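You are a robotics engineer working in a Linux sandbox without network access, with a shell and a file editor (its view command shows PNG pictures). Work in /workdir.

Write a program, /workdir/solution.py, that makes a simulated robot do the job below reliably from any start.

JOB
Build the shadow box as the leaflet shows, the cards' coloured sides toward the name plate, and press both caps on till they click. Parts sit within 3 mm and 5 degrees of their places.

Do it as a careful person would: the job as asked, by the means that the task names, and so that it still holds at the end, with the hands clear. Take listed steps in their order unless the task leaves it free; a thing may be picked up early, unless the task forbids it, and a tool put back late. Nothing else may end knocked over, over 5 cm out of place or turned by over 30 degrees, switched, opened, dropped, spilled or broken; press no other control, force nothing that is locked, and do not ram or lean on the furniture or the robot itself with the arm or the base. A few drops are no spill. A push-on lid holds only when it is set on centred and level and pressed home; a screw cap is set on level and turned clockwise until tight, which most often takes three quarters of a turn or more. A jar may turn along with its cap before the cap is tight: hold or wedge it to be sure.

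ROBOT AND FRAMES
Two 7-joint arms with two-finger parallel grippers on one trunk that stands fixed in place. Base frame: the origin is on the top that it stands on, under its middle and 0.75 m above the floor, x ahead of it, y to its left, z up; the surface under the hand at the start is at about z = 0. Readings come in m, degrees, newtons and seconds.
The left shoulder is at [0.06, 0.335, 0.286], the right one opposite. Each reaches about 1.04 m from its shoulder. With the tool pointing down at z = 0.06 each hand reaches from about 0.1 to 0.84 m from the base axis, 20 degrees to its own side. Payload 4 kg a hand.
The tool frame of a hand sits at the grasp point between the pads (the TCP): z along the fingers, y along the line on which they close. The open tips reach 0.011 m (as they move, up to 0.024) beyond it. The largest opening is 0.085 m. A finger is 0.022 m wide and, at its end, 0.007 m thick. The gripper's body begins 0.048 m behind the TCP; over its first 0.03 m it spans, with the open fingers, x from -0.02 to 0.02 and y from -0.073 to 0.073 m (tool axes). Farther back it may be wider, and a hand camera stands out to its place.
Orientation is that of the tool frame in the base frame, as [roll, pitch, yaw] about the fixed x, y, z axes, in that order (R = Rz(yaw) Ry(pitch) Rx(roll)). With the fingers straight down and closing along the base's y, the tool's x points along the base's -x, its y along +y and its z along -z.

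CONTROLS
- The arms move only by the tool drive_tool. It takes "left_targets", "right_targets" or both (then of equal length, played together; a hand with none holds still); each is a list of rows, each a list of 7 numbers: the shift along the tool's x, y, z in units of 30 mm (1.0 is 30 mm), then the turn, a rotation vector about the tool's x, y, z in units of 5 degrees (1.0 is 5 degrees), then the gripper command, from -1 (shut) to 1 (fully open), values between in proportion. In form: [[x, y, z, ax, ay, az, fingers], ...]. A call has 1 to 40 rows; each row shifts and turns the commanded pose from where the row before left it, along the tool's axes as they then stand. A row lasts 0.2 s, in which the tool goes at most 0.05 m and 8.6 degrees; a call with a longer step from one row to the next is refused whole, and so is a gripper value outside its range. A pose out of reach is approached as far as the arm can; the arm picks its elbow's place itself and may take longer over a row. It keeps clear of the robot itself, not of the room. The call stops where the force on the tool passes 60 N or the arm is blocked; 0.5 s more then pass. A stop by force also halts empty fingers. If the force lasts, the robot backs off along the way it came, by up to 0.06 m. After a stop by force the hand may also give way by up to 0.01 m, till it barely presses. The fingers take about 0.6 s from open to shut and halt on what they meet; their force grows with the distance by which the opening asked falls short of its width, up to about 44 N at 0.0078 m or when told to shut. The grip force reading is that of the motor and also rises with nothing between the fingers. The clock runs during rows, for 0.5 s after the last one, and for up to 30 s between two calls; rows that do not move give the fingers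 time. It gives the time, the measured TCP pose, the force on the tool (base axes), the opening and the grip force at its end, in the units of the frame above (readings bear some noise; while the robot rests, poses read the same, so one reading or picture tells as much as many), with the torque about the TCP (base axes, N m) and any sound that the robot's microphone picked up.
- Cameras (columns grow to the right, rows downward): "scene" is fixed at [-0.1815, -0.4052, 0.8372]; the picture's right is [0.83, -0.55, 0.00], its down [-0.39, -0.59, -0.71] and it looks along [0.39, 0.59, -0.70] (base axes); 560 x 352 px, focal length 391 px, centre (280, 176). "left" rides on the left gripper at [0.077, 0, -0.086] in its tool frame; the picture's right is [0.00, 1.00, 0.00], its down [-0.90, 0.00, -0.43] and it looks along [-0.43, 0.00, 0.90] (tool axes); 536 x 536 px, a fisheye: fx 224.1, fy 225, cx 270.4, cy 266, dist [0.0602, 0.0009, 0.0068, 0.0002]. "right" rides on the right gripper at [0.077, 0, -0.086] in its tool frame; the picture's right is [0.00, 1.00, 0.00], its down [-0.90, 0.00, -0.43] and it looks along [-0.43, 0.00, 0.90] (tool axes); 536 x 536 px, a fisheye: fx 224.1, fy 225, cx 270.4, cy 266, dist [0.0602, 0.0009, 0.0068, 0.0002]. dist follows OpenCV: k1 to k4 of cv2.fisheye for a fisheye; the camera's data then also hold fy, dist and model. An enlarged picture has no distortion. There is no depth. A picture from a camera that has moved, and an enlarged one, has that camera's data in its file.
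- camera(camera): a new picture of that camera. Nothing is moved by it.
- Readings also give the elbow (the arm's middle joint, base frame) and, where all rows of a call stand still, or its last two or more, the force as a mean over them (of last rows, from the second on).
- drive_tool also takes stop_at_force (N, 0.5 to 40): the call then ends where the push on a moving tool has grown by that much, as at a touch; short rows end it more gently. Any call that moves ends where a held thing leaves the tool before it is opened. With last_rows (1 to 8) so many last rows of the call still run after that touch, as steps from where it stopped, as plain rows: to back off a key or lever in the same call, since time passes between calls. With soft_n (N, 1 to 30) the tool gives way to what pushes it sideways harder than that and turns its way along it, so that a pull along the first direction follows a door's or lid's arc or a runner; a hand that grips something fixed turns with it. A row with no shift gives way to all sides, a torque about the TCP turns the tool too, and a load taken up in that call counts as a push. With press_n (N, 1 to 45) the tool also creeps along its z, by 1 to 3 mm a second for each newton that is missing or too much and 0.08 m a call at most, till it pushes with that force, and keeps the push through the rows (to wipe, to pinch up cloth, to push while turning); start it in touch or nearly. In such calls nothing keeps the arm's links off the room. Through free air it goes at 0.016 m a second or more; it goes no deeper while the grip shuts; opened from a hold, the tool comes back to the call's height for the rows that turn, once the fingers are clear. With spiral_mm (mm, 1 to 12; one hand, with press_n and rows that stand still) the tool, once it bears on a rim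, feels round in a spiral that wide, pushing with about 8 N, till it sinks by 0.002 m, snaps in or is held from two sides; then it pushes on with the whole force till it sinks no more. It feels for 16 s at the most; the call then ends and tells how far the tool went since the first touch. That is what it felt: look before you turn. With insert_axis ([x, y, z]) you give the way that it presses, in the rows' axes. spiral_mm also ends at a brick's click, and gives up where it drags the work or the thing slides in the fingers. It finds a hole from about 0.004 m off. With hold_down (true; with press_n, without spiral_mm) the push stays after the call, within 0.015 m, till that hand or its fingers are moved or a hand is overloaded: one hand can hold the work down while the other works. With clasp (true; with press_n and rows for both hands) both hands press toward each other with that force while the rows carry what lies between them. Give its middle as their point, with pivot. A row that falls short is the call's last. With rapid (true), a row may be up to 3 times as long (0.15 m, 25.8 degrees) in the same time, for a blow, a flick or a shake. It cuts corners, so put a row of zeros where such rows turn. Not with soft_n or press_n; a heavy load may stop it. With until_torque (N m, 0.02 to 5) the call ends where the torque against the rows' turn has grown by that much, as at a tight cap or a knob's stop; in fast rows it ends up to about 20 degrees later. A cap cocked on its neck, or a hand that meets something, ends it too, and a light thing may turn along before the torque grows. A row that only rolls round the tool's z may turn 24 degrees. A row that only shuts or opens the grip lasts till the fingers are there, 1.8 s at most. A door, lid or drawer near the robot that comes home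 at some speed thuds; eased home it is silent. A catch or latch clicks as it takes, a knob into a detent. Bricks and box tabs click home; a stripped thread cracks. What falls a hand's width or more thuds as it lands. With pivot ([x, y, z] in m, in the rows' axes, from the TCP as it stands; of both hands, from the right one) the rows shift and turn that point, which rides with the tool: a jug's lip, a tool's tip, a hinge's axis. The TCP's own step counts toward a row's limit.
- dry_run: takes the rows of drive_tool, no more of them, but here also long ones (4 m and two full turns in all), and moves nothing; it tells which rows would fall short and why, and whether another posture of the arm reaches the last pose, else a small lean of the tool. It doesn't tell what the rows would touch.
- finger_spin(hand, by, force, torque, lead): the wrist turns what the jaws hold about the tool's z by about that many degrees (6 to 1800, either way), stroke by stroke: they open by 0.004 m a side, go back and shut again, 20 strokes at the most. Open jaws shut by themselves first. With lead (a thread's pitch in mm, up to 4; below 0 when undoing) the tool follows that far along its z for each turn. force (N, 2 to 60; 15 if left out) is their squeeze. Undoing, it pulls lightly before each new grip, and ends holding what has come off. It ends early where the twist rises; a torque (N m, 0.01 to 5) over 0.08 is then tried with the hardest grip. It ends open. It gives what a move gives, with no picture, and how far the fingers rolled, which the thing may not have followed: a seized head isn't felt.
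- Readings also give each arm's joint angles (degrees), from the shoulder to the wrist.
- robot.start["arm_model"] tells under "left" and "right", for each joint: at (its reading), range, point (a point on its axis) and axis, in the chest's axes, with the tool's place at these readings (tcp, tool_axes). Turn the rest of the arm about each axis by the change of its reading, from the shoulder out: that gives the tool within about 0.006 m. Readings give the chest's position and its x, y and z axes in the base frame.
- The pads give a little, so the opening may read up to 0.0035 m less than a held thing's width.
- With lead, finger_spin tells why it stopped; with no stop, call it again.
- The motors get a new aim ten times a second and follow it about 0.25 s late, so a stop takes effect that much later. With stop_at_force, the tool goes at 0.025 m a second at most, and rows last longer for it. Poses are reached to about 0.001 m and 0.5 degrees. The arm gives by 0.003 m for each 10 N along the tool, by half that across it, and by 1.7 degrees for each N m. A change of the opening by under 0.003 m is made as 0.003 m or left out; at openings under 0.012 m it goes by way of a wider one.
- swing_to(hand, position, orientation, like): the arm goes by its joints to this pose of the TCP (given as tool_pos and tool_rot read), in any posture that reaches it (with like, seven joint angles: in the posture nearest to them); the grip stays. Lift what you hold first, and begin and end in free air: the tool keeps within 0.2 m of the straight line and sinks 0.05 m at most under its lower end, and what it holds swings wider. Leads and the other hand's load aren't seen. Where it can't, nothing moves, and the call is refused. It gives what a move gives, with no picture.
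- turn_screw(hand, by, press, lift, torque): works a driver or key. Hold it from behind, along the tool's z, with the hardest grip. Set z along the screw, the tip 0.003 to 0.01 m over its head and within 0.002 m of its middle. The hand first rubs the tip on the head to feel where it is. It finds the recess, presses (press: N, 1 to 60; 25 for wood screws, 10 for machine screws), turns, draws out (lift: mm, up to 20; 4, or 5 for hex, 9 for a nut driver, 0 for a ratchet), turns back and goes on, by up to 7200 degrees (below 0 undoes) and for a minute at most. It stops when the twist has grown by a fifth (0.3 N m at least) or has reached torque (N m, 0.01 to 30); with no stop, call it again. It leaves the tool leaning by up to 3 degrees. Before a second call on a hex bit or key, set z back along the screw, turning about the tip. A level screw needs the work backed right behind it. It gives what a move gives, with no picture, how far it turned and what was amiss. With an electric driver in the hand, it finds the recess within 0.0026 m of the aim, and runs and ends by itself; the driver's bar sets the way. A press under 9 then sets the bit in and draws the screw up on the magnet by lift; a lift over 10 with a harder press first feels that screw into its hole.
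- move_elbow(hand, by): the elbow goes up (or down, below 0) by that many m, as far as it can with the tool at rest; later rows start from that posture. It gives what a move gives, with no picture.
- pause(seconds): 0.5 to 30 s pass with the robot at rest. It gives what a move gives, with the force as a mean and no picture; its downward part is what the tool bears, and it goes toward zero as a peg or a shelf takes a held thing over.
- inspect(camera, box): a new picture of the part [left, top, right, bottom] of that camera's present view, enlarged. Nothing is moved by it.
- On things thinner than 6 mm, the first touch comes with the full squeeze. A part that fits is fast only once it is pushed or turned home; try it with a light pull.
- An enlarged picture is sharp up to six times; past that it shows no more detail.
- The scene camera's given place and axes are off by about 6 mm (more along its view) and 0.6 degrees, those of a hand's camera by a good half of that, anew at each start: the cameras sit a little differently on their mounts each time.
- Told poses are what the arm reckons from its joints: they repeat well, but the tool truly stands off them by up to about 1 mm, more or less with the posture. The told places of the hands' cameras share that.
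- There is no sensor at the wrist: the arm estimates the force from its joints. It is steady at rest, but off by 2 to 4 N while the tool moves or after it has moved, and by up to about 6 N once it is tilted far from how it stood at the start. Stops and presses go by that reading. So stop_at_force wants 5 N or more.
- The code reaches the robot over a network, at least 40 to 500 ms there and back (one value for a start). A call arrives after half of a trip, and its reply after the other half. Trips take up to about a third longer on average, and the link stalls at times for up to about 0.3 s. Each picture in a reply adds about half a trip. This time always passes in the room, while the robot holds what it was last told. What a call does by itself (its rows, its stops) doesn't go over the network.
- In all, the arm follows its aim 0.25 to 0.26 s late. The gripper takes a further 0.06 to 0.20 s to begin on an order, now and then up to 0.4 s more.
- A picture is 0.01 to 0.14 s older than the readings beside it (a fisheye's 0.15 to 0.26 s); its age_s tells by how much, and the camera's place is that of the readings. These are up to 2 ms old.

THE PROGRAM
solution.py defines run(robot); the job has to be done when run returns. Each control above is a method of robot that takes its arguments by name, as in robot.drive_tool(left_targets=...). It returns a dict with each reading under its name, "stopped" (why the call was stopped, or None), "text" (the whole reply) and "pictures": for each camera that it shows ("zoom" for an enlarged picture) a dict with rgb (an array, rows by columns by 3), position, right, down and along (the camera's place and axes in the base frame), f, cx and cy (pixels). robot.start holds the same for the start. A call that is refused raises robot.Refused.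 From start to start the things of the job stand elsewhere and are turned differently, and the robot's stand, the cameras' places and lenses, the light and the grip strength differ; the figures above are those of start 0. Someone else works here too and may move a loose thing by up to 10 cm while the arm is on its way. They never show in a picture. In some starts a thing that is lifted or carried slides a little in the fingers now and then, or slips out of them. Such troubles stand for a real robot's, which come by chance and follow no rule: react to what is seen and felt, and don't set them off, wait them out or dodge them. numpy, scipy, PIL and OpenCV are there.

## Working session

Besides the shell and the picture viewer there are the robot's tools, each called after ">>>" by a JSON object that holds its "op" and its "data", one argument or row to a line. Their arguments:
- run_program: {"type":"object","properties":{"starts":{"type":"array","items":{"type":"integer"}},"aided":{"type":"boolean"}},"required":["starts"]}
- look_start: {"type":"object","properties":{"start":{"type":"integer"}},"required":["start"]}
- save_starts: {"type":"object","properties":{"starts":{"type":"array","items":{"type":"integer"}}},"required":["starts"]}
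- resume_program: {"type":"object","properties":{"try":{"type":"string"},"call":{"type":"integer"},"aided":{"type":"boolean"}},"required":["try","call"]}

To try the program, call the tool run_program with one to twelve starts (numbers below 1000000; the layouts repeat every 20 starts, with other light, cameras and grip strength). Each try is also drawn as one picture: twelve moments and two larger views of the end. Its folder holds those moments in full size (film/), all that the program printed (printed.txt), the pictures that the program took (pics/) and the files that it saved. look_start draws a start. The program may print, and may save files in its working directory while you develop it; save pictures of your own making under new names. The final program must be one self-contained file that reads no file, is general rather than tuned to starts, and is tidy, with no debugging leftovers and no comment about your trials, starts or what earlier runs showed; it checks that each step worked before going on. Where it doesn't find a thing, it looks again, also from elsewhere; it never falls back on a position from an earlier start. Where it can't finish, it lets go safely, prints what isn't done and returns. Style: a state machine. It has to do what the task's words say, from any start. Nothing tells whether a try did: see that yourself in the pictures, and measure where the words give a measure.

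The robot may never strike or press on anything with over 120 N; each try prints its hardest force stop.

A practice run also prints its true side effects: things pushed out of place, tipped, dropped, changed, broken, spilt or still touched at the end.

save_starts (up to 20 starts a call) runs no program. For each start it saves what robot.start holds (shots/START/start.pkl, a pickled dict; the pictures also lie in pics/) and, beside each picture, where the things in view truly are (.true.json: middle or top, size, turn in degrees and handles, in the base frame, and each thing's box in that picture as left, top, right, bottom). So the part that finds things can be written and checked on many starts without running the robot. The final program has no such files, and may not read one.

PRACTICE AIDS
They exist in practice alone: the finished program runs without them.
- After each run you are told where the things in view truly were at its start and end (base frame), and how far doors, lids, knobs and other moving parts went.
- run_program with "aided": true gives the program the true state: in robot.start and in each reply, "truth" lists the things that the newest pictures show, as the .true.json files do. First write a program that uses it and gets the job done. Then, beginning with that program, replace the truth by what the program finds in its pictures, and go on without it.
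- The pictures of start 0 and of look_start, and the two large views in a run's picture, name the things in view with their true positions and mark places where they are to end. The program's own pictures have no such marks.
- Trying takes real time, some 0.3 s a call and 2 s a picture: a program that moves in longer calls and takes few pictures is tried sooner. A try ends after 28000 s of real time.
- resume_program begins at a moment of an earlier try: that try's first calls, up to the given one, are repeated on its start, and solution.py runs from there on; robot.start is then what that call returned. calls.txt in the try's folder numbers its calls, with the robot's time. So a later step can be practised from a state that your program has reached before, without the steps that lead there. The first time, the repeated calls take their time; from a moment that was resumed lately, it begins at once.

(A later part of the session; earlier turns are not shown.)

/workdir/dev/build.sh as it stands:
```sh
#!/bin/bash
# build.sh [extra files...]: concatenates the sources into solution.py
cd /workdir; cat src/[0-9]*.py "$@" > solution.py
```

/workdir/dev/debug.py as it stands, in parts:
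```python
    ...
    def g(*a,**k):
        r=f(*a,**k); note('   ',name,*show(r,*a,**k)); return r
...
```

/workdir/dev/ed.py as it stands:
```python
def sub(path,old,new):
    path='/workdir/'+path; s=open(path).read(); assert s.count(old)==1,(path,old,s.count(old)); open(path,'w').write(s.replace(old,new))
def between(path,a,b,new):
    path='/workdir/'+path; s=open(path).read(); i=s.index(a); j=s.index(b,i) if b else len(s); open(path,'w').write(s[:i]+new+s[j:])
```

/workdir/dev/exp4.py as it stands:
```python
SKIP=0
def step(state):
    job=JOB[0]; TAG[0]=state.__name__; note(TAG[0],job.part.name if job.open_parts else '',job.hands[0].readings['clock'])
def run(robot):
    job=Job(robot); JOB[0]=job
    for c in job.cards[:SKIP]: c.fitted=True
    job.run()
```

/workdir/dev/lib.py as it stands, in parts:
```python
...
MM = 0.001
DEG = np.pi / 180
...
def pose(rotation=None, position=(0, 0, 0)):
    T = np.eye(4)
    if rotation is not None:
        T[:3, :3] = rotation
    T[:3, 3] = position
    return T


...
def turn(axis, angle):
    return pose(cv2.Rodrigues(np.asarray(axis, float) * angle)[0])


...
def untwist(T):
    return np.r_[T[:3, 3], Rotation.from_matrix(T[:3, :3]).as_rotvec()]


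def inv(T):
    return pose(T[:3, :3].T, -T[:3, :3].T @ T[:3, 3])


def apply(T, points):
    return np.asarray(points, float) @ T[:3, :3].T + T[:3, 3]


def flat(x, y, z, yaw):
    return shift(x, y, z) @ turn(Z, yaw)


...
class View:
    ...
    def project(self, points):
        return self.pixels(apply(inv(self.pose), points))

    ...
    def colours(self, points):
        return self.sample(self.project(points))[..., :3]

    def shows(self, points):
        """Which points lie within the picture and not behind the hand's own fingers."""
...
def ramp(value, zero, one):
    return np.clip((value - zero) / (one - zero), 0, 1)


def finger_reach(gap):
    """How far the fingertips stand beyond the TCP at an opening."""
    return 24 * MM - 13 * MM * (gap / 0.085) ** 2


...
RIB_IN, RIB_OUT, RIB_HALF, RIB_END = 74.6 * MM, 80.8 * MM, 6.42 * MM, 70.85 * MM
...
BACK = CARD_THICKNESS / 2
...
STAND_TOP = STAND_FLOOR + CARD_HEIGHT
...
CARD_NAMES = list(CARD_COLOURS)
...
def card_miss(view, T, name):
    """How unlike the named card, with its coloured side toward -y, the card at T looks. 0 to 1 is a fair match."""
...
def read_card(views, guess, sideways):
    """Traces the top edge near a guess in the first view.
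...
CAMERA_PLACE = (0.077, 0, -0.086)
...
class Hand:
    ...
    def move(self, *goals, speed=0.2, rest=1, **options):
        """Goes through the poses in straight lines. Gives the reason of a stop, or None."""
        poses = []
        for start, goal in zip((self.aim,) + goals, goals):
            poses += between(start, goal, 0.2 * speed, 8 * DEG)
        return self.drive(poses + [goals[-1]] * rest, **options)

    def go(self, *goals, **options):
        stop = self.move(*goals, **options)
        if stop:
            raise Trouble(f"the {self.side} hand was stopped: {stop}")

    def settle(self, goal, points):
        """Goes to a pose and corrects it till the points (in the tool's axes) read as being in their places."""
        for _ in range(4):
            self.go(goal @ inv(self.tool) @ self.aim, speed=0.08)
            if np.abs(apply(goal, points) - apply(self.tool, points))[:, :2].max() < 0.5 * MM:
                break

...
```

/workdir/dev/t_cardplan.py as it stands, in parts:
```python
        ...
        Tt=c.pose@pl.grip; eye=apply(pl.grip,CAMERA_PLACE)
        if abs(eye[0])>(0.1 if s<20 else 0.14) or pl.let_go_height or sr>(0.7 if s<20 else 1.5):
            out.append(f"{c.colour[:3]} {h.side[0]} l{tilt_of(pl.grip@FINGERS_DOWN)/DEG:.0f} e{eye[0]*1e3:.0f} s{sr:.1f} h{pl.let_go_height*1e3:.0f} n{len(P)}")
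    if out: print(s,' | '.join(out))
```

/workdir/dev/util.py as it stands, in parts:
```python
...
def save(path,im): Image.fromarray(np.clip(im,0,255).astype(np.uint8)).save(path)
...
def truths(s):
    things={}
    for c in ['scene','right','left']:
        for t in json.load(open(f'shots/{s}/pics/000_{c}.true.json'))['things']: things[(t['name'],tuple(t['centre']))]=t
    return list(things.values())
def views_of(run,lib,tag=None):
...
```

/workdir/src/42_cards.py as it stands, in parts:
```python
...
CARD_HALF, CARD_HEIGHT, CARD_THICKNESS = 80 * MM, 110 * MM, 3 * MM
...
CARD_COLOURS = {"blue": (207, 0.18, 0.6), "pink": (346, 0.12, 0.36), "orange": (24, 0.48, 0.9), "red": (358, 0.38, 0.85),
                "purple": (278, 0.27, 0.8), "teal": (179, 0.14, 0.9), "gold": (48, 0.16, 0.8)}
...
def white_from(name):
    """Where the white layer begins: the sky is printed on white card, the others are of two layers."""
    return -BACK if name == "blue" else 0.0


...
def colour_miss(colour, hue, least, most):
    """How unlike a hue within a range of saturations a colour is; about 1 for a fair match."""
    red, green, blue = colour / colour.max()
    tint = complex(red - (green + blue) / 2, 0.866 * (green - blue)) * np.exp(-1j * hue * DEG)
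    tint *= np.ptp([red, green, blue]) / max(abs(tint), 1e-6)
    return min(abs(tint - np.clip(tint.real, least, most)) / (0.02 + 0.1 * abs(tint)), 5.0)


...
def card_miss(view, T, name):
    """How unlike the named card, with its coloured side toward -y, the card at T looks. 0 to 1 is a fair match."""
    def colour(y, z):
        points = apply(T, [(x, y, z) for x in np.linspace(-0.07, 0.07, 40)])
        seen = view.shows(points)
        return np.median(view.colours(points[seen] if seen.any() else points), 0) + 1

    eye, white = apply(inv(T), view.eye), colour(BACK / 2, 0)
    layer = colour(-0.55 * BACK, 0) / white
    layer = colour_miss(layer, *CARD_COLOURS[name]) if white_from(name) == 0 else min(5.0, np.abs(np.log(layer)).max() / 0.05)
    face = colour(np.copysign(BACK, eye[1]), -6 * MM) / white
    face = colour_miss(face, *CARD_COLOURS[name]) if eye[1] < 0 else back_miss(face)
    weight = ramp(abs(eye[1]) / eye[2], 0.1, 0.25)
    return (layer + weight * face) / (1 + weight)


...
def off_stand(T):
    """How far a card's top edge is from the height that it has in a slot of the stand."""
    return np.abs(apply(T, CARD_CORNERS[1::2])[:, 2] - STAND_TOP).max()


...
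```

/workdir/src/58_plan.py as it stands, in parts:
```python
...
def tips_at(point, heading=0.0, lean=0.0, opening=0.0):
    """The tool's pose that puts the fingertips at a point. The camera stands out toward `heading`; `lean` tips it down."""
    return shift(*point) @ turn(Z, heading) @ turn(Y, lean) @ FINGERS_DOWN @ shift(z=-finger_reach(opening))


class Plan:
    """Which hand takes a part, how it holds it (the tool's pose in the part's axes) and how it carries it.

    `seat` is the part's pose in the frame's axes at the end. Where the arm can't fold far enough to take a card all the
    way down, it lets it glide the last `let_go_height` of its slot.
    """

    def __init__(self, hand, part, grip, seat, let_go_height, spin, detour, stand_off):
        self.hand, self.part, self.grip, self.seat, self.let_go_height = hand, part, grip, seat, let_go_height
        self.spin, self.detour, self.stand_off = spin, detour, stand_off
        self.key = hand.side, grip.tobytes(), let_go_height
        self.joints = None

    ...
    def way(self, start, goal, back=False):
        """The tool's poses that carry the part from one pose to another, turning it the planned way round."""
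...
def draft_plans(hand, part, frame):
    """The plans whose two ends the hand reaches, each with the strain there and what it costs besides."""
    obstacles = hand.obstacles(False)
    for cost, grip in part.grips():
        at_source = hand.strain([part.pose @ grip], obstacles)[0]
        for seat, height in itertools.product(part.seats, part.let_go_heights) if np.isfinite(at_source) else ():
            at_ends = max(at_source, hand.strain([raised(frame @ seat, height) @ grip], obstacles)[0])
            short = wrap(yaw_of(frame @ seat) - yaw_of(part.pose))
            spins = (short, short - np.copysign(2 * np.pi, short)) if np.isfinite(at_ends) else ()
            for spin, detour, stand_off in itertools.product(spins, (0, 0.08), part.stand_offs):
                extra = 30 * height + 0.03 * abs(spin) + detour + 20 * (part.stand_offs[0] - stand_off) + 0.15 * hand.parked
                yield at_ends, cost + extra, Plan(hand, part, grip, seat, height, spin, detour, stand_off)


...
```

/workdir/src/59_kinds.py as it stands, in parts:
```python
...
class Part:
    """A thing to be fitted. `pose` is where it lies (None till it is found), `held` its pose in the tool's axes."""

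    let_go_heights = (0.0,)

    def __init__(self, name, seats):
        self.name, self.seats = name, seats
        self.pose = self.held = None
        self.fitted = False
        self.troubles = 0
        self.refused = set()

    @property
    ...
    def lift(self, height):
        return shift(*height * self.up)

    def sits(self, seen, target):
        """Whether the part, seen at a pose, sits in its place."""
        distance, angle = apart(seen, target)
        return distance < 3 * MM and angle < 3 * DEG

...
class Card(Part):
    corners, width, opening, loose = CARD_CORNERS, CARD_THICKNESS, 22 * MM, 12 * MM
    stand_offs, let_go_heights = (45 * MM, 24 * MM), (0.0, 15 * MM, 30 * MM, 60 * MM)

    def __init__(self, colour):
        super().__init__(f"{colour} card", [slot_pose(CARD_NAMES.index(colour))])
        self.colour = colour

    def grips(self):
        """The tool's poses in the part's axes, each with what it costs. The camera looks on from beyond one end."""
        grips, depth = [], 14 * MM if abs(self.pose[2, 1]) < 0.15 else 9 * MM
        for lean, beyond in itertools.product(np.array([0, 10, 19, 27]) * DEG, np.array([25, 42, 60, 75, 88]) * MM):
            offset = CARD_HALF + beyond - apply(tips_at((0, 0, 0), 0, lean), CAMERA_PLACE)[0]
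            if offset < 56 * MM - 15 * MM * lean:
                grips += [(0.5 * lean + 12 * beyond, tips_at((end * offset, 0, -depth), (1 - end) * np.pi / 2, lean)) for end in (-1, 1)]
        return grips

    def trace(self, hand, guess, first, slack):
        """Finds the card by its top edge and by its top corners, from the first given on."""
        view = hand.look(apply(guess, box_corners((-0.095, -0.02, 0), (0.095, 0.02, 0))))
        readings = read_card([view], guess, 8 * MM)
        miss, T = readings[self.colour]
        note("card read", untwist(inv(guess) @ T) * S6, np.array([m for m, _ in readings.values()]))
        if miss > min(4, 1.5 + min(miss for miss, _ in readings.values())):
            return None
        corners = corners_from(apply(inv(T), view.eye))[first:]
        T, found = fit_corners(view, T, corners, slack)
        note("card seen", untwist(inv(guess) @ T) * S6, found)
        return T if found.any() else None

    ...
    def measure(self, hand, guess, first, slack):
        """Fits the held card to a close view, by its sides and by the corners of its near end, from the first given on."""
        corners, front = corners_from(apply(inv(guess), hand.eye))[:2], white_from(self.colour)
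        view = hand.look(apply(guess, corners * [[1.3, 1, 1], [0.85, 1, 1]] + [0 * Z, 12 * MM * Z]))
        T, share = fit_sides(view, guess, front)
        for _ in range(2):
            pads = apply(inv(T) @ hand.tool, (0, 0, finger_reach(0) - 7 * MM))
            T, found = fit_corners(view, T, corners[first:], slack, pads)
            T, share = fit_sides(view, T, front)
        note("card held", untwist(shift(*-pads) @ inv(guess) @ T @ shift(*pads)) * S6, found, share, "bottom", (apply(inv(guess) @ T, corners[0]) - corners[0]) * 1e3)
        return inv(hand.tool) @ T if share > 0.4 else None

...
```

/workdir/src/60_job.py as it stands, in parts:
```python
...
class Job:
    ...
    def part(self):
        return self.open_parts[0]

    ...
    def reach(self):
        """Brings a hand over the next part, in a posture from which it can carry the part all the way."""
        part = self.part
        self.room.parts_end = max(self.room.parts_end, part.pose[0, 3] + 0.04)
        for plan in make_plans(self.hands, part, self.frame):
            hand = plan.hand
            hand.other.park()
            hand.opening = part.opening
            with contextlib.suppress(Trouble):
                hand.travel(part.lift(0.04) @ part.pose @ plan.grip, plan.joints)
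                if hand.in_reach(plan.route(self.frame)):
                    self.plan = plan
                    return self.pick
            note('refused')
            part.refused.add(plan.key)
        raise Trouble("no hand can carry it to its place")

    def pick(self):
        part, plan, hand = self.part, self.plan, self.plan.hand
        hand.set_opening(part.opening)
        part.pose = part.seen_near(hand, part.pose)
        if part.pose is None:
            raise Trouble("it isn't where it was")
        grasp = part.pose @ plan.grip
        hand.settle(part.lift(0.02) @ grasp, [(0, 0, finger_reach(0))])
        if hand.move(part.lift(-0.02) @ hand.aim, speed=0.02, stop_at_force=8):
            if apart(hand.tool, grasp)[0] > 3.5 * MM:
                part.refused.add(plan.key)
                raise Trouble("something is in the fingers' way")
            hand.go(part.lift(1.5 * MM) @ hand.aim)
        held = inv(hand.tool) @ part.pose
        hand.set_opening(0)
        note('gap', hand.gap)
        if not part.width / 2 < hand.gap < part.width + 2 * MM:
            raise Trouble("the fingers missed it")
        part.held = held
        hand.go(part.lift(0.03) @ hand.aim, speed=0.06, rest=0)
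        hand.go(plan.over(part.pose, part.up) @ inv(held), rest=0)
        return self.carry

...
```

```bash
cd /workdir && cat > dev/t_gold2.py <<'E'
import sys,pickle,time,os,glob; sys.path.insert(0,'dev')
from util import *; import lib; from lib import *
np.set_printoptions(suppress=True,linewidth=200,precision=2)
ims=[]
for run in sys.argv[2:]:
    n=sys.argv[1]
    s=int(run.split('start')[1])%20; TR=truths(s); g=lambda n:[t for t in TR if n in t['name']]
    T=(lambda t:flat(*t['centre'][:2],STAND_TOP,t['yaw']*DEG))([t for t in g(n+' ') if 'card' in t['name']][0])
    V=views_of(run,lib)
    a=[i for i in range(len(V)-1) if all(V[k].tag=='find_cards' and V[k].dist is None and V[k].eye[2]<0.45 and V[k].focal[0]<700 for k in(i,i+1))][0]
    closes=[v for v in V[a+2:a+12] if v.tag=='find_cards' and v.focal[0]>700]
    c=min(closes,key=lambda v:np.linalg.norm(v.project(T[:3,3])-v.size/2))
    for y in (0,np.pi):
        m,G=read_card([c]+V[a:a+2],T@turn(Z,y),4*MM)[n]
        print(run[5:],y>0,round(m,2),untwist(inv(T)@G)[1]*1e3)
        for v in [c]+V[a:a+2]:
            def colour(y,z):
                P=apply(G,[(x,y,z) for x in np.linspace(-.07,.07,40)]); s=v.shows(P); return np.median(v.colours(P[s] if s.any() else P),0)+1
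            eye=apply(inv(G),v.eye); w=colour(BACK/2,0)
            print('   ',round(v.focal[0]),'eye %.2f'%(eye[1]/eye[2]),'white',w.round(),'layer',colour(-.55*BACK,0).round(),'face',colour(np.copysign(BACK,eye[1]),-6*MM).round(),'miss %.2f'%card_miss(v,G,n))
    ims.append(cv2.resize(c.image[...,:3],(420,420)))
save('/tmp/m.png',np.hstack(ims))
E
python dev/t_gold2.py gold runs/019_start21 runs/019_start36 runs/020_start45
```

```text
019_start21 False 1.41 0.9600888501554161
    1326 eye 0.21 white [233. 225. 211.] layer [240. 239. 179.] face [132. 116. 102.] miss 1.00
    399 eye -0.17 white [180. 158. 133.] layer [222. 199. 157.] face [174. 139.  80.] miss 3.07
    404 eye 0.21 white [241. 233. 212.] layer [248. 243. 195.] face [136. 117. 102.] miss 1.12
019_start21 True 1.97 2.4583061700530484
    1326 eye -0.20 white [233. 225. 211.] layer [134. 117. 105.] face [135. 115.  95.] miss 2.17
    399 eye 0.18 white [180. 159. 133.] layer [158. 128.  95.] face [216. 191. 145.] miss 0.73
    404 eye -0.20 white [242. 233. 212.] layer [135. 119. 104.] face [145. 120.  99.] miss 2.57
019_start36 False 0.97 -1.784724124513415
    1347 eye 0.16 white [241. 241. 235.] layer [243. 243. 196.] face [155. 134. 116.] miss 0.68
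    389 eye -0.12 white [256. 256. 229.] layer [253. 242. 161.] face [197. 160.  96.] miss 0.54
    367 eye 0.16 white [252. 247. 234.] layer [244. 236. 212.] face [169. 153. 135.] miss 2.49
019_start36 True 2.12 -0.285899399644185
    1347 eye -0.15 white [241. 241. 235.] layer [156. 133. 116.] face [213. 180. 137.] miss 2.19
    389 eye 0.12 white [256. 256. 229.] layer [237. 209. 173.] face [254. 244. 164.] miss 1.95
    367 eye -0.15 white [252. 247. 234.] layer [173. 155. 138.] face [194. 164. 131.] miss 2.06
020_start45 False 0.73 0.6610871376617755
    1330 eye 0.21 white [216. 211. 194.] layer [220. 218. 147.] face [121. 102.  86.] miss 0.87
    414 eye -0.19 white [216. 199. 172.] layer [205. 178. 121.] face [132.  98.  45.] miss 0.37
    464 eye 0.21 white [214. 209. 187.] layer [214. 210. 154.] face [118. 100.  83.] miss 0.66
020_start45 True 2.14 2.153358217539092
    1330 eye -0.21 white [216. 211. 194.] layer [122. 103.  87.] face [127. 105.  83.] miss 2.27
    414 eye 0.20 white [217. 200. 173.] layer [161. 132.  94.] face [200. 168. 105.] miss 1.45
    464 eye -0.21 white [214. 209. 187.] layer [116.  99.  82.] face [125. 103.  80.] miss 2.39
```

View /tmp/m.png

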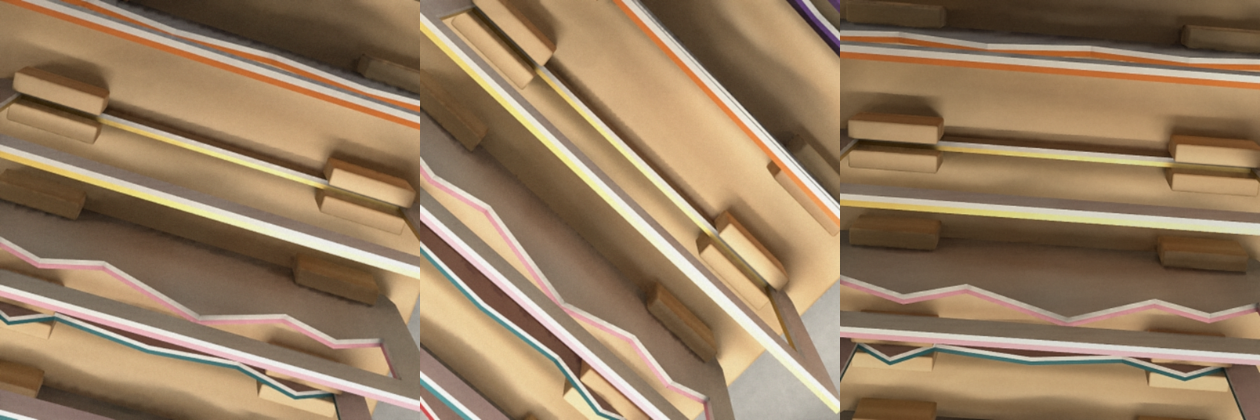

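```bash
cd /workdir && cat > dev/t_bright.py <<'E'
import sys,pickle,time,os,glob,collections; sys.path.insert(0,'dev')
from util import *; import lib; from lib import *
np.set_printoptions(suppress=True,linewidth=200,precision=2)
S=collections.defaultdict(list)
def colour(v,G,y,z):
    P=apply(G,[(x,y,z) for x in np.linspace(-.07,.07,40)]); s=v.shows(P); return np.median(v.colours(P[s] if s.any() else P),0)+1
for run in sys.argv[1:]:
    if run.endswith("020_start50"): continue
    s=int(run.split('start')[1])%20; TR=truths(s); g=lambda n:[t for t in TR if n in t['name']]
    V=views_of(run,lib)
    a=[i for i in range(len(V)-1) if all(V[k].tag=='find_cards' and V[k].dist is None and V[k].eye[2]<0.45 and V[k].focal[0]<700 for k in(i,i+1))][0]
    closes=[v for v in V[a+2:a+12] if v.tag=='find_cards' and v.focal[0]>700]
    for n in CARD_NAMES[1:]:
        T=(lambda t:flat(*t['centre'][:2],STAND_TOP,t['yaw']*DEG))([t for t in g(n+' ') if 'card' in t['name']][0])
        c=min(closes,key=lambda v:np.linalg.norm(v.project(T[:3,3])-v.size/2))
        for y in (0,np.pi):
            m,G=read_card([c]+V[a:a+2],T@turn(Z,y),4*MM)[n]
            for k,v in enumerate([c]+V[a:a+2]):
                S[n,y>0,'close' if k==0 else 'far'].append((colour(v,G,-.55*BACK,0)/colour(v,G,BACK/2,0)).max())
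    for v in V:
        if v.meta['by'][0]=='trace' and v.meta['job']['part'] and v.meta['job']['part'].get('colour','blue')!='blue':
            p=v.meta['job']['part']; n=p['colour']
            guess=p['pose'] if v.meta['by'][1]=='seen_near' else v.meta['job']['frame']@v.meta['job']['seat']
            m,G=read_card([v],guess,8*MM)[n]
            if m<3: S[n,False,v.meta['by'][1]].append((colour(v,G,-.55*BACK,0)/colour(v,G,BACK/2,0)).max())
for k in sorted(S): print(k,len(S[k]),np.percentile(S[k],[0,5,50,95,100]))
E
python dev/t_bright.py runs/020* runs/019*
```

```text
Traceback (most recent call last):
  File "/workdir/dev/t_bright.py", line 21, in <module>
    if v.meta['by'][0]=='trace' and v.meta['job']['part'] and v.meta['job']['part'].get('colour','blue')!='blue':
       ~~~~~~^^^^^^
KeyError: 'by'
```

```bash
cd /workdir && sed -i "s/if v.meta\['by'\]\[0\]=='trace'/if 'by' in v.meta and v.meta['by'][0]=='trace'/" dev/t_bright.py && python dev/t_bright.py runs/020* runs/019*
```

```text
('gold', False, 'close') 19 [0.91 0.92 1.   1.07 1.11]
('gold', False, 'far') 38 [0.81 0.83 0.97 1.05 1.26]
('gold', False, 'seen_near') 13 [0.74 0.75 0.78 0.87 0.89]
('gold', False, 'seen_placed') 11 [0.76 0.77 0.88 0.99 1.  ]
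('gold', True, 'close') 19 [0.53 0.55 0.67 0.78 0.79]
('gold', True, 'far') 38 [0.49 0.53 0.68 0.88 0.93]
('orange', False, 'close') 19 [0.94 0.94 0.96 1.   1.  ]
('orange', False, 'far') 38 [0.78 0.8  0.86 1.01 1.47]
('orange', False, 'seen_near') 11 [0.89 0.89 0.92 0.96 0.97]
('orange', False, 'seen_placed') 11 [0.9  0.91 0.94 0.98 0.98]
('orange', True, 'close') 19 [0.18 0.2  0.64 0.84 0.86]
('orange', True, 'far') 38 [0.27 0.33 0.63 0.83 0.99]
('pink', False, 'close') 19 [0.97 0.99 1.   1.01 1.01]
('pink', False, 'far') 38 [0.81 0.88 0.96 1.04 1.53]
('pink', False, 'seen_near') 11 [0.95 0.96 0.99 1.01 1.02]
('pink', False, 'seen_placed') 11 [0.93 0.95 1.   1.01 1.01]
('pink', True, 'close') 19 [0.41 0.41 0.54 0.6  0.62]
('pink', True, 'far') 38 [0.39 0.4  0.54 0.71 0.81]
('purple', False, 'close') 19 [0.64 0.64 0.65 0.67 0.7 ]
('purple', False, 'far') 38 [0.49 0.53 0.58 0.84 1.49]
('purple', False, 'seen_near') 11 [0.6  0.6  0.62 0.64 0.65]
('purple', False, 'seen_placed') 11 [0.61 0.61 0.63 0.65 0.65]
('purple', True, 'close') 19 [0.46 0.5  0.56 0.71 0.77]
('purple', True, 'far') 38 [0.43 0.46 0.62 0.8  0.93]
('red', False, 'close') 19 [0.77 0.79 0.81 0.92 0.97]
('red', False, 'far') 38 [0.55 0.61 0.74 0.87 1.37]
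('red', False, 'seen_near') 11 [0.75 0.76 0.79 0.85 0.86]
('red', False, 'seen_placed') 11 [0.76 0.76 0.86 0.99 1.  ]
('red', True, 'close') 19 [0.5  0.51 0.58 0.66 0.67]
('red', True, 'far') 38 [0.48 0.49 0.6  0.82 1.02]
('teal', False, 'close') 19 [0.55 0.55 0.57 0.64 0.64]
('teal', False, 'far') 38 [0.42 0.43 0.56 0.73 1.12]
('teal', False, 'seen_near') 11 [0.51 0.52 0.56 0.6  0.61]
('teal', False, 'seen_placed') 11 [0.54 0.54 0.56 0.66 0.68]
('teal', True, 'close') 19 [0.53 0.56 0.62 0.69 0.7 ]
('teal', True, 'far') 38 [0.43 0.5  0.65 0.88 1.08]
```

```bash
cd /workdir && python dev/t_cardplan.py 0 20 > /tmp/plan_old.txt; python - <<'E'
import sys; sys.path.insert(0,'dev')
from ed import *
sub('src/42_cards.py','''    layer = colour(-0.55 * BACK, 0) / white
    layer = colour_miss(layer, *CARD_COLOURS[name]) if white_from(name) == 0 else min(5.0, np.abs(np.log(layer)).max() / 0.05)
''','''    layer = colour(-0.55 * BACK, 0) / white
    if white_from(name) == 0:
        # A white back in the shade has nearly the hue of gold, but it is darker.
        layer = colour_miss(layer, *CARD_COLOURS[name]) + (name == "gold") * ramp(layer.max(), 0.85, 0.6)
    else:
        layer = min(5.0, np.abs(np.log(layer)).max() / 0.05)
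''')
between('src/59_kinds.py','''    def grips(self):
        """The tool's poses in the part's axes''','''    def trace(''','''    def grips(self):
        """The tool's poses in the part's axes, each with what it costs.

        The camera looks on from beyond one end. The fingers stay between the frame's ribs, and go deep where they have room.
        """
        depths = (23, 14) if off_stand(self.pose) < 2 * MM else (14,) if abs(self.pose[2, 1]) < 0.15 else (9,)
        leans, beyonds, grips = np.array([0, 10, 19, 27]) * DEG, np.array([25, 42, 60, 75, 88]) * MM, []
        for depth, lean, beyond in itertools.product(np.array(depths) * MM, leans, beyonds):
            offset = CARD_HALF + beyond - apply(tips_at((0, 0, 0), 0, lean), CAMERA_PLACE)[0]
            if offset + depth * np.tan(lean) + 11 * MM / np.cos(lean) < RIB_IN - 6 * MM:
                cost = 0.5 * lean + 12 * beyond + 120 * (depths[0] * MM - depth)
                grips += [(cost, tips_at((end * offset, 0, -depth), (1 - end) * np.pi / 2, lean)) for end in (-1, 1)]
        return grips

''')
sub('src/59_kinds.py','''    stand_offs, let_go_heights = (45 * MM, 24 * MM), (0.0, 15 * MM, 30 * MM, 60 * MM)
''','''    approach, stand_offs, let_go_heights = 30 * MM, (45 * MM, 24 * MM), (10 * MM, 25 * MM, 40 * MM, 60 * MM)
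''')
sub('src/59_kinds.py','''    let_go_heights = (0.0,)
''','''    approach, let_go_heights = 20 * MM, (0.0,)
''')
sub('src/60_job.py','part.lift(0.04) @ part.pose @ plan.grip','part.lift(part.approach + 0.02) @ part.pose @ plan.grip')
sub('src/60_job.py','hand.settle(part.lift(0.02) @ grasp','hand.settle(part.lift(part.approach) @ grasp')
sub('src/60_job.py','hand.move(part.lift(-0.02) @ hand.aim','hand.move(part.lift(-part.approach) @ hand.aim')
sub('src/58_plan.py','''`seat` is the part's pose in the frame's axes at the end. Where the arm can't fold far enough to take a card all the
    way down, it lets it glide the last `let_go_height` of its slot.''','''`seat` is the part's pose in the frame's axes at the end. A card glides the last `let_go_height` of its slot by
    itself: the fingers need room to open above its neighbour, and the arm can't always fold far enough.''')
E
sed -i 's/or pl.let_go_height or/or pl.let_go_height>0.011 or apply(pl.grip,(0,0,0.024))[2]>-0.02 or/; s/ n{len(P)}"/ n{len(P)} d{-apply(pl.grip,(0,0,0.024))[2]*1e3:.0f}"/' dev/t_cardplan.py; dev/mklib.sh; time python dev/t_cardplan.py 0 20 > /tmp/plan_new.txt; cat /tmp/plan_old.txt; echo; cat /tmp/plan_new.txt
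```

```text
0 blu l l10 e-105 s0.0 h0 n6 | pin l l19 e-105 s0.0 h0 n6 | ora l l0 e-105 s0.0 h0 n6 | red l l27 e-105 s0.3 h0 n6 | pur l l0 e105 s0.0 h0 n6 | tea l l27 e-105 s0.0 h0 n6 | gol l l0 e-105 s0.0 h0 n6
1 blu l l0 e105 s0.0 h0 n6 | pin l l0 e105 s0.0 h0 n6 | ora l l0 e105 s0.0 h0 n6 | red r l0 e-105 s0.0 h0 n6 | pur l l0 e105 s0.0 h0 n6 | tea r l0 e-105 s0.0 h0 n6 | gol l l0 e105 s0.0 h0 n6
2 blu l l0 e-105 s0.0 h0 n6 | pin r l27 e105 s0.0 h0 n6 | ora l l0 e105 s0.0 h0 n6 | red r l27 e122 s0.2 h0 n6 | pur l l0 e-105 s0.0 h0 n6 | tea l l27 e122 s0.1 h0 n6 | gol l l10 e105 s0.1 h0 n6
3 blu l l0 e105 s0.0 h0 n6 | pin r l10 e105 s0.0 h0 n6 | ora l l0 e105 s0.0 h0 n6 | red r l19 e122 s0.2 h0 n6 | pur l l0 e105 s0.0 h0 n6 | tea r l0 e105 s0.2 h0 n6 | gol r l10 e105 s0.0 h0 n6
4 blu l l0 e-105 s0.0 h0 n6 | pin l l0 e105 s0.0 h0 n6 | ora l l0 e-105 s0.0 h0 n6 | red r l0 e-105 s0.1 h0 n6 | pur l l0 e-105 s0.0 h0 n6 | tea l l0 e105 s0.2 h0 n6 | gol l l0 e-105 s0.0 h0 n6
5 blu l l0 e-105 s0.0 h0 n6 | pin r l0 e-105 s0.0 h0 n6 | ora l l0 e105 s0.0 h0 n6 | red r l0 e-105 s0.4 h0 n6 | pur l l0 e105 s0.1 h0 n6 | tea r l0 e-105 s0.0 h0 n6 | gol l l0 e105 s0.1 h0 n6
6 blu l l0 e-105 s0.0 h0 n6 | pin r l0 e105 s0.0 h0 n6 | ora l l0 e-105 s0.0 h0 n6 | red r l19 e105 s0.1 h0 n6 | pur l l0 e-105 s0.0 h0 n6 | tea r l0 e105 s0.1 h0 n6 | gol r l0 e105 s0.0 h0 n6
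7 blu l l0 e-105 s0.0 h0 n6 | pin l l0 e-105 s0.0 h0 n6 | ora l l0 e-105 s0.0 h0 n6 | red l l19 e105 s0.0 h0 n6 | pur l l0 e-105 s0.0 h0 n6 | tea l l0 e105 s0.0 h0 n6 | gol l l0 e-105 s0.0 h0 n6
8 blu l l0 e-105 s0.0 h0 n6 | pin r l0 e-105 s0.3 h0 n6 | ora l l0 e-105 s0.0 h0 n6 | red r l10 e105 s0.5 h0 n6 | pur l l0 e-105 s0.0 h0 n6 | tea r l0 e-105 s0.3 h0 n6 | gol l l0 e105 s0.1 h0 n6
9 blu l l0 e105 s0.0 h0 n6 | pin r l27 e105 s0.3 h0 n6 | ora l l0 e105 s0.0 h0 n6 | red r l19 e155 s0.7 h0 n6 | pur l l0 e105 s0.0 h0 n6 | tea r l27 e105 s0.8 h0 n6 | gol l l0 e105 s0.2 h0 n6
10 blu l l0 e-105 s0.0 h0 n6 | pin l l19 e105 s0.4 h0 n6 | ora l l0 e-105 s0.0 h0 n6 | red r l19 e155 s0.5 h0 n6 | pur l l0 e-105 s0.0 h0 n6 | tea r l19 e105 s0.6 h0 n6 | gol l l0 e105 s0.2 h0 n6
11 blu l l0 e-105 s0.0 h0 n6 | pin l l27 e-105 s0.3 h0 n6 | ora l l0 e-105 s0.0 h0 n6 | red l l27 e-155 s0.7 h0 n6 | pur l l0 e-105 s0.0 h0 n6 | tea l l27 e-140 s0.3 h0 n6 | gol l l0 e-105 s0.2 h0 n6
12 blu l l0 e-105 s0.0 h0 n6 | pin r l27 e105 s0.1 h0 n6 | ora l l0 e105 s0.0 h0 n6 | red r l27 e155 s0.5 h0 n6 | pur l l0 e105 s0.0 h0 n6 | tea r l27 e105 s0.4 h0 n6 | gol l l0 e105 s0.2 h0 n6
13 blu l l0 e105 s0.0 h0 n6 | pin l l0 e105 s0.1 h0 n6 | ora l l0 e105 s0.0 h0 n6 | red l l27 e105 s0.4 h0 n6 | pur l l0 e105 s0.0 h0 n6 | tea l l27 e105 s0.1 h0 n6 | gol l l0 e105 s0.0 h0 n6
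14 blu l l0 e105 s0.0 h0 n6 | pin l l0 e105 s0.0 h0 n6 | ora l l0 e105 s0.0 h0 n6 | red l l10 e105 s0.1 h0 n6 | pur l l0 e105 s0.0 h0 n6 | tea l l0 e105 s0.0 h0 n6 | gol l l0 e105 s0.0 h0 n6
15 blu l l0 e-105 s0.0 h0 n6 | pin l l0 e-105 s0.0 h0 n6 | ora l l0 e-105 s0.0 h0 n6 | red r l0 e-105 s0.0 h0 n6 | pur l l0 e-105 s0.0 h0 n6 | tea l l0 e-105 s0.0 h0 n6 | gol l l0 e105 s0.0 h0 n6
16 blu l l0 e-105 s0.0 h0 n6 | pin r l0 e-105 s0.0 h0 n6 | ora l l0 e105 s0.0 h0 n6 | red l l27 e105 s0.2 h0 n6 | pur l l0 e-105 s0.0 h0 n6 | tea r l0 e-105 s0.2 h0 n6 | gol l l0 e105 s0.1 h0 n6
17 blu l l0 e105 s0.0 h0 n6 | pin l l0 e105 s0.0 h0 n6 | ora l l0 e105 s0.0 h0 n6 | red l l0 e105 s0.0 h0 n6 | pur l l0 e105 s0.0 h0 n6 | tea l l0 e105 s0.0 h0 n6 | gol l l0 e105 s0.0 h0 n6
18 blu l l0 e-105 s0.0 h0 n6 | pin l l10 e-105 s0.2 h0 n6 | ora l l0 e105 s0.0 h0 n6 | red l l10 e-140 s0.6 h15 n6 | pur l l0 e105 s0.1 h0 n6 | tea l l10 e-105 s0.7 h30 n6 | gol l l10 e105 s0.2 h0 n6
19 blu l l0 e-105 s0.0 h0 n6 | pin l l27 e-105 s0.1 h0 n6 | ora l l0 e-105 s0.0 h0 n6 | red l l27 e-155 s0.1 h0 n6 | pur l l0 e-105 s0.0 h0 n6 | tea l l27 e-105 s0.3 h0 n6 | gol l l0 e-105 s0.1 h0 n6

0 blu l l10 e-105 s0.0 h10 n6 d23 | pin l l19 e-105 s0.0 h10 n6 d23 | ora l l0 e-105 s0.0 h10 n6 d23 | red l l27 e-122 s0.1 h10 n6 d23 | pur l l0 e105 s0.0 h10 n6 d23 | tea l l27 e-105 s0.1 h10 n6 d23 | gol l l0 e-105 s0.1 h10 n6 d23
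1 blu l l0 e105 s0.0 h10 n6 d23 | pin l l0 e105 s0.0 h10 n6 d23 | ora l l0 e105 s0.0 h10 n6 d23 | red r l0 e-105 s0.0 h10 n6 d23 | pur l l0 e105 s0.0 h10 n6 d23 | tea r l0 e-105 s0.0 h10 n6 d23 | gol l l0 e105 s0.0 h10 n6 d23
2 blu l l0 e-105 s0.0 h10 n6 d23 | pin r l27 e105 s0.0 h10 n6 d23 | ora l l0 e105 s0.0 h10 n6 d23 | red r l27 e122 s0.2 h10 n6 d23 | pur l l0 e-105 s0.0 h10 n6 d23 | tea l l27 e122 s0.2 h10 n6 d23 | gol l l10 e105 s0.1 h10 n6 d23
3 blu l l0 e105 s0.0 h10 n6 d23 | pin r l10 e105 s0.0 h10 n6 d23 | ora l l0 e105 s0.0 h10 n6 d23 | red r l19 e140 s0.1 h10 n6 d23 | pur l l0 e105 s0.0 h10 n6 d23 | tea r l0 e105 s0.2 h10 n6 d23 | gol r l10 e105 s0.0 h10 n6 d23
4 blu l l0 e-105 s0.0 h10 n6 d23 | pin l l0 e105 s0.0 h10 n6 d23 | ora l l0 e-105 s0.0 h10 n6 d23 | red r l0 e-105 s0.1 h10 n6 d23 | pur l l0 e-105 s0.0 h10 n6 d23 | tea r l0 e105 s0.1 h10 n6 d23 | gol l l0 e-105 s0.0 h10 n6 d23
5 blu l l0 e-105 s0.0 h10 n6 d23 | pin r l0 e-105 s0.0 h10 n6 d23 | ora l l0 e105 s0.0 h10 n6 d23 | red r l0 e-105 s0.5 h10 n6 d23 | pur l l0 e105 s0.1 h10 n6 d23 | tea r l0 e-105 s0.0 h10 n6 d23 | gol l l0 e105 s0.1 h10 n6 d23
6 blu l l0 e-105 s0.0 h10 n6 d23 | pin r l0 e105 s0.0 h10 n6 d23 | ora l l0 e-105 s0.0 h10 n6 d23 | red r l19 e105 s0.2 h10 n6 d23 | pur l l0 e-105 s0.0 h10 n6 d23 | tea r l0 e105 s0.1 h10 n6 d23 | gol r l0 e105 s0.0 h10 n6 d23
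7 blu l l0 e-105 s0.0 h10 n6 d23 | pin l l0 e-105 s0.0 h10 n6 d23 | ora l l0 e-105 s0.0 h10 n6 d23 | red l l19 e105 s0.0 h10 n6 d23 | pur l l0 e-105 s0.0 h10 n6 d23 | tea l l0 e105 s0.0 h10 n6 d23 | gol l l0 e-105 s0.0 h10 n6 d23
8 blu l l0 e-105 s0.0 h10 n6 d23 | pin r l0 e-105 s0.2 h10 n6 d23 | ora l l0 e-105 s0.0 h10 n6 d23 | red r l10 e105 s0.5 h10 n6 d23 | pur l l0 e-105 s0.0 h10 n6 d23 | tea r l0 e-105 s0.3 h10 n6 d23 | gol l l10 e105 s0.0 h10 n6 d23
9 blu l l0 e105 s0.0 h10 n6 d23 | pin r l27 e105 s0.3 h10 n6 d23 | ora l l0 e105 s0.0 h10 n6 d23 | red r l19 e155 s0.8 h10 n6 d23 | pur l l0 e105 s0.0 h10 n6 d23 | tea r l27 e105 s0.8 h10 n6 d23 | gol l l0 e105 s0.3 h10 n6 d23
10 blu l l0 e-105 s0.0 h10 n6 d23 | pin l l27 e105 s0.4 h10 n6 d23 | ora l l0 e-105 s0.0 h10 n6 d23 | red r l19 e155 s0.5 h10 n6 d23 | pur l l0 e-105 s0.0 h10 n6 d23 | tea r l19 e105 s0.7 h10 n6 d23 | gol l l0 e105 s0.2 h10 n6 d23
11 blu l l0 e-105 s0.0 h10 n6 d23 | pin l l27 e-105 s0.4 h10 n6 d23 | ora l l0 e-105 s0.0 h10 n6 d23 | red l l27 e-155 s0.8 h10 n6 d23 | pur l l0 e-105 s0.0 h10 n6 d23 | tea l l27 e-155 s0.2 h10 n6 d23 | gol l l19 e-105 s0.1 h10 n6 d23
12 blu l l0 e-105 s0.0 h10 n6 d23 | pin r l27 e105 s0.1 h10 n6 d23 | ora l l0 e105 s0.0 h10 n6 d23 | red r l27 e155 s0.5 h10 n6 d23 | pur l l0 e105 s0.0 h10 n6 d23 | tea r l27 e105 s0.5 h10 n6 d23 | gol l l19 e105 s0.1 h10 n6 d23
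13 blu l l0 e105 s0.0 h10 n6 d23 | pin l l0 e105 s0.1 h10 n6 d23 | ora l l0 e105 s0.0 h10 n6 d23 | red l l27 e105 s0.4 h10 n6 d23 | pur l l0 e105 s0.0 h10 n6 d23 | tea l l27 e105 s0.1 h10 n6 d23 | gol l l0 e105 s0.0 h10 n6 d23
14 blu l l0 e105 s0.0 h10 n6 d23 | pin l l0 e105 s0.0 h10 n6 d23 | ora l l0 e105 s0.0 h10 n6 d23 | red r l0 e105 s0.2 h10 n6 d23 | pur l l0 e105 s0.0 h10 n6 d23 | tea l l0 e105 s0.0 h10 n6 d23 | gol l l0 e105 s0.0 h10 n6 d23
15 blu l l0 e-105 s0.0 h10 n6 d23 | pin l l0 e-105 s0.0 h10 n6 d23 | ora l l0 e-105 s0.0 h10 n6 d23 | red r l0 e-105 s0.0 h10 n6 d23 | pur l l0 e-105 s0.0 h10 n6 d23 | tea l l0 e-105 s0.0 h10 n6 d23 | gol l l0 e105 s0.0 h10 n6 d23
16 blu l l0 e-105 s0.0 h10 n6 d23 | pin r l0 e-105 s0.0 h10 n6 d23 | ora l l0 e105 s0.0 h10 n6 d23 | red l l27 e105 s0.3 h10 n6 d23 | pur l l0 e-105 s0.0 h10 n6 d23 | tea r l0 e-105 s0.2 h10 n6 d23 | gol r l0 e-105 s0.1 h10 n6 d23
17 blu l l0 e105 s0.0 h10 n6 d23 | pin l l0 e105 s0.0 h10 n6 d23 | ora l l0 e105 s0.0 h10 n6 d23 | red l l0 e105 s0.0 h10 n6 d23 | pur l l0 e105 s0.0 h10 n6 d23 | tea l l0 e105 s0.0 h10 n6 d23 | gol l l0 e105 s0.0 h10 n6 d23
18 blu l l0 e-105 s0.0 h10 n6 d23 | pin l l10 e-105 s0.2 h10 n6 d23 | ora l l0 e105 s0.0 h10 n6 d23 | red l l10 e-140 s0.7 h25 n6 d23 | pur l l0 e105 s0.1 h10 n6 d23 | tea l l10 e-105 s0.7 h40 n6 d23 | gol l l0 e105 s0.3 h10 n6 d23
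19 blu l l0 e-105 s0.0 h10 n6 d23 | pin l l27 e-105 s0.1 h10 n6 d23 | ora l l0 e-105 s0.0 h10 n6 d23 | red l l27 e-155 s0.1 h10 n6 d23 | pur l l0 e-105 s0.0 h10 n6 d23 | tea l l27 e-105 s0.4 h10 n6 d23 | gol l l0 e-105 s0.1 h10 n6 d23
real	0m30.378s
user	0m30.439s
sys	0m0.124s
```

```bash
cd /workdir && python - <<'E'
import sys; sys.path.insert(0,'dev')
from ed import *
sub('src/59_kinds.py','''    approach, stand_offs, let_go_heights = 30 * MM, (45 * MM, 24 * MM), (10 * MM, 25 * MM, 40 * MM, 60 * MM)
''','''    approach, stand_offs = 30 * MM, (45 * MM, 24 * MM)
''')
sub('src/59_kinds.py','''    approach, let_go_heights = 20 * MM, (0.0,)
''','''    approach = 20 * MM
''')
sub('src/59_kinds.py','''    def sits(self, seen, target):
        """Whether''','''    def let_go_heights(self, grip):
        """How far above its seat the part may be let go."""
        return (0.0,)

    def sits(self, seen, target):
        """Whether''')
sub('src/59_kinds.py','''    def trace(self, hand''','''    def let_go_heights(self, grip):
        """A card may glide the last of its way: the fingers need room to open, and the arm can't always fold far enough."""
        depth = -apply(grip, finger_reach(0) * Z)[2]
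        return max(0.0, depth - 14 * MM) + np.array([0, 15, 30, 55]) * MM

    def trace(self, hand''')
sub('src/59_kinds.py','''            pads = apply(inv(T) @ hand.tool, (0, 0, finger_reach(0) - 7 * MM))
''','''            way, tcp = (inv(T) @ hand.tool)[:3, 2:].T
            pads = tcp - way * (tcp[2] + 7 * MM) / way[2]
''')
sub('src/59_kinds.py','120 * (depths','150 * (depths')
sub('src/58_plan.py','''`seat` is the part's pose in the frame's axes at the end. A card glides the last `let_go_height` of its slot by
    itself: the fingers need room to open above its neighbour, and the arm can't always fold far enough.''','''`seat` is the part's pose in the frame's axes at the end; it is let go `let_go_height` above that.''')
sub('src/58_plan.py','part.seats, part.let_go_heights)','part.seats, part.let_go_heights(grip))')
E
sed -i 's/if abs(eye\[0\])>(0.1 if/if abs(eye[0])>(0.11 if/' dev/t_cardplan.py; dev/mklib.sh; python dev/t_cardplan.py 0 60; python dev/t_facing.py runs/019_start21 runs/019_start36 runs/020_start45 runs/020_start49
```

```text
0 red l l27 e-122 s0.1 h9 n6 d23
2 red r l27 e122 s0.2 h9 n6 d23 | tea l l27 e122 s0.2 h9 n6 d23
3 red r l19 e140 s0.1 h9 n6 d23
9 red r l19 e155 s0.8 h9 n6 d23 | tea r l27 e105 s0.8 h9 n6 d23
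10 red r l19 e155 s0.5 h9 n6 d23
11 red l l27 e-155 s0.8 h9 n6 d23 | tea l l27 e-155 s0.2 h9 n6 d23
12 red r l27 e155 s0.5 h9 n6 d23
18 red l l10 e-140 s0.7 h24 n6 d23 | tea l l10 e-105 s0.7 h39 n6 d23
19 red l l27 e-155 s0.1 h9 n6 d23
26 red l l27 e-155 s0.6 h24 n6 d23
35 red l l27 e-155 s0.6 h9 n6 d23
38 red l l10 e-122 s0.5 h64 n6 d23
51 red l l27 e-155 s1.2 h64 n2 d23 | tea l l27 e155 s0.5 h9 n6 d23
57 red l l27 e-155 s0.9 h9 n6 d23
019_start21 blu 0.6/2.6/5.9 | pin 1.0/3.7/1.9 | ora 0.5/4.9/2.4 | red 1.0/5.0/1.2 | pur 1.5/4.8/2.4 | tea 0.5/5.0/2.4 | gol 1.4/2.5/2.2
019_start36 blu 0.5/2.3/3.9 | pin 1.0/3.7/1.3 | ora 0.5/5.2/2.7 | red 0.6/5.0/1.3 | pur 0.3/4.7/2.1 | tea 0.6/5.0/2.7 | gol 1.0/2.6/2.9
020_start45 blu 0.4/2.2/5.8 | pin 0.6/4.0/2.2 | ora 0.2/4.8/2.9 | red 0.5/5.0/1.4 | pur 1.2/4.9/2.4 | tea 0.4/5.0/2.9 | gol 0.7/2.7/3.1
020_start49 blu 0.5/2.1/5.3 | pin 0.5/4.7/2.0 | ora 0.3/4.1/3.0 | red 0.3/5.0/1.5 | pur 1.1/4.1/2.7 | tea 1.6/5.0/2.5 | gol 0.9/3.1/2.2
```

```bash
cd /workdir && dev/build.sh dev/debug.py dev/exp4.py && (python dev/smoke.py 8 2>&1 | tail -3 & python dev/smoke.py 12 0.1 2>&1 | tail -12; wait)
```

```text
The shadow box is built, and both caps have clicked.
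smoke ok 11
purple card: it isn't where it was
purple card: it has slipped out
teal card: it catches on the mouth of its slot
teal card: it catches on the mouth of its slot
teal card: the frame isn't where it was
gold card: it isn't where it was
gold card: it catches on the mouth of its slot
roof: something is in the fingers' way
roof: something is in the fingers' way
second cap: the frame isn't where it was
The shadow box is built, and both caps have clicked.
smoke ok 14
```

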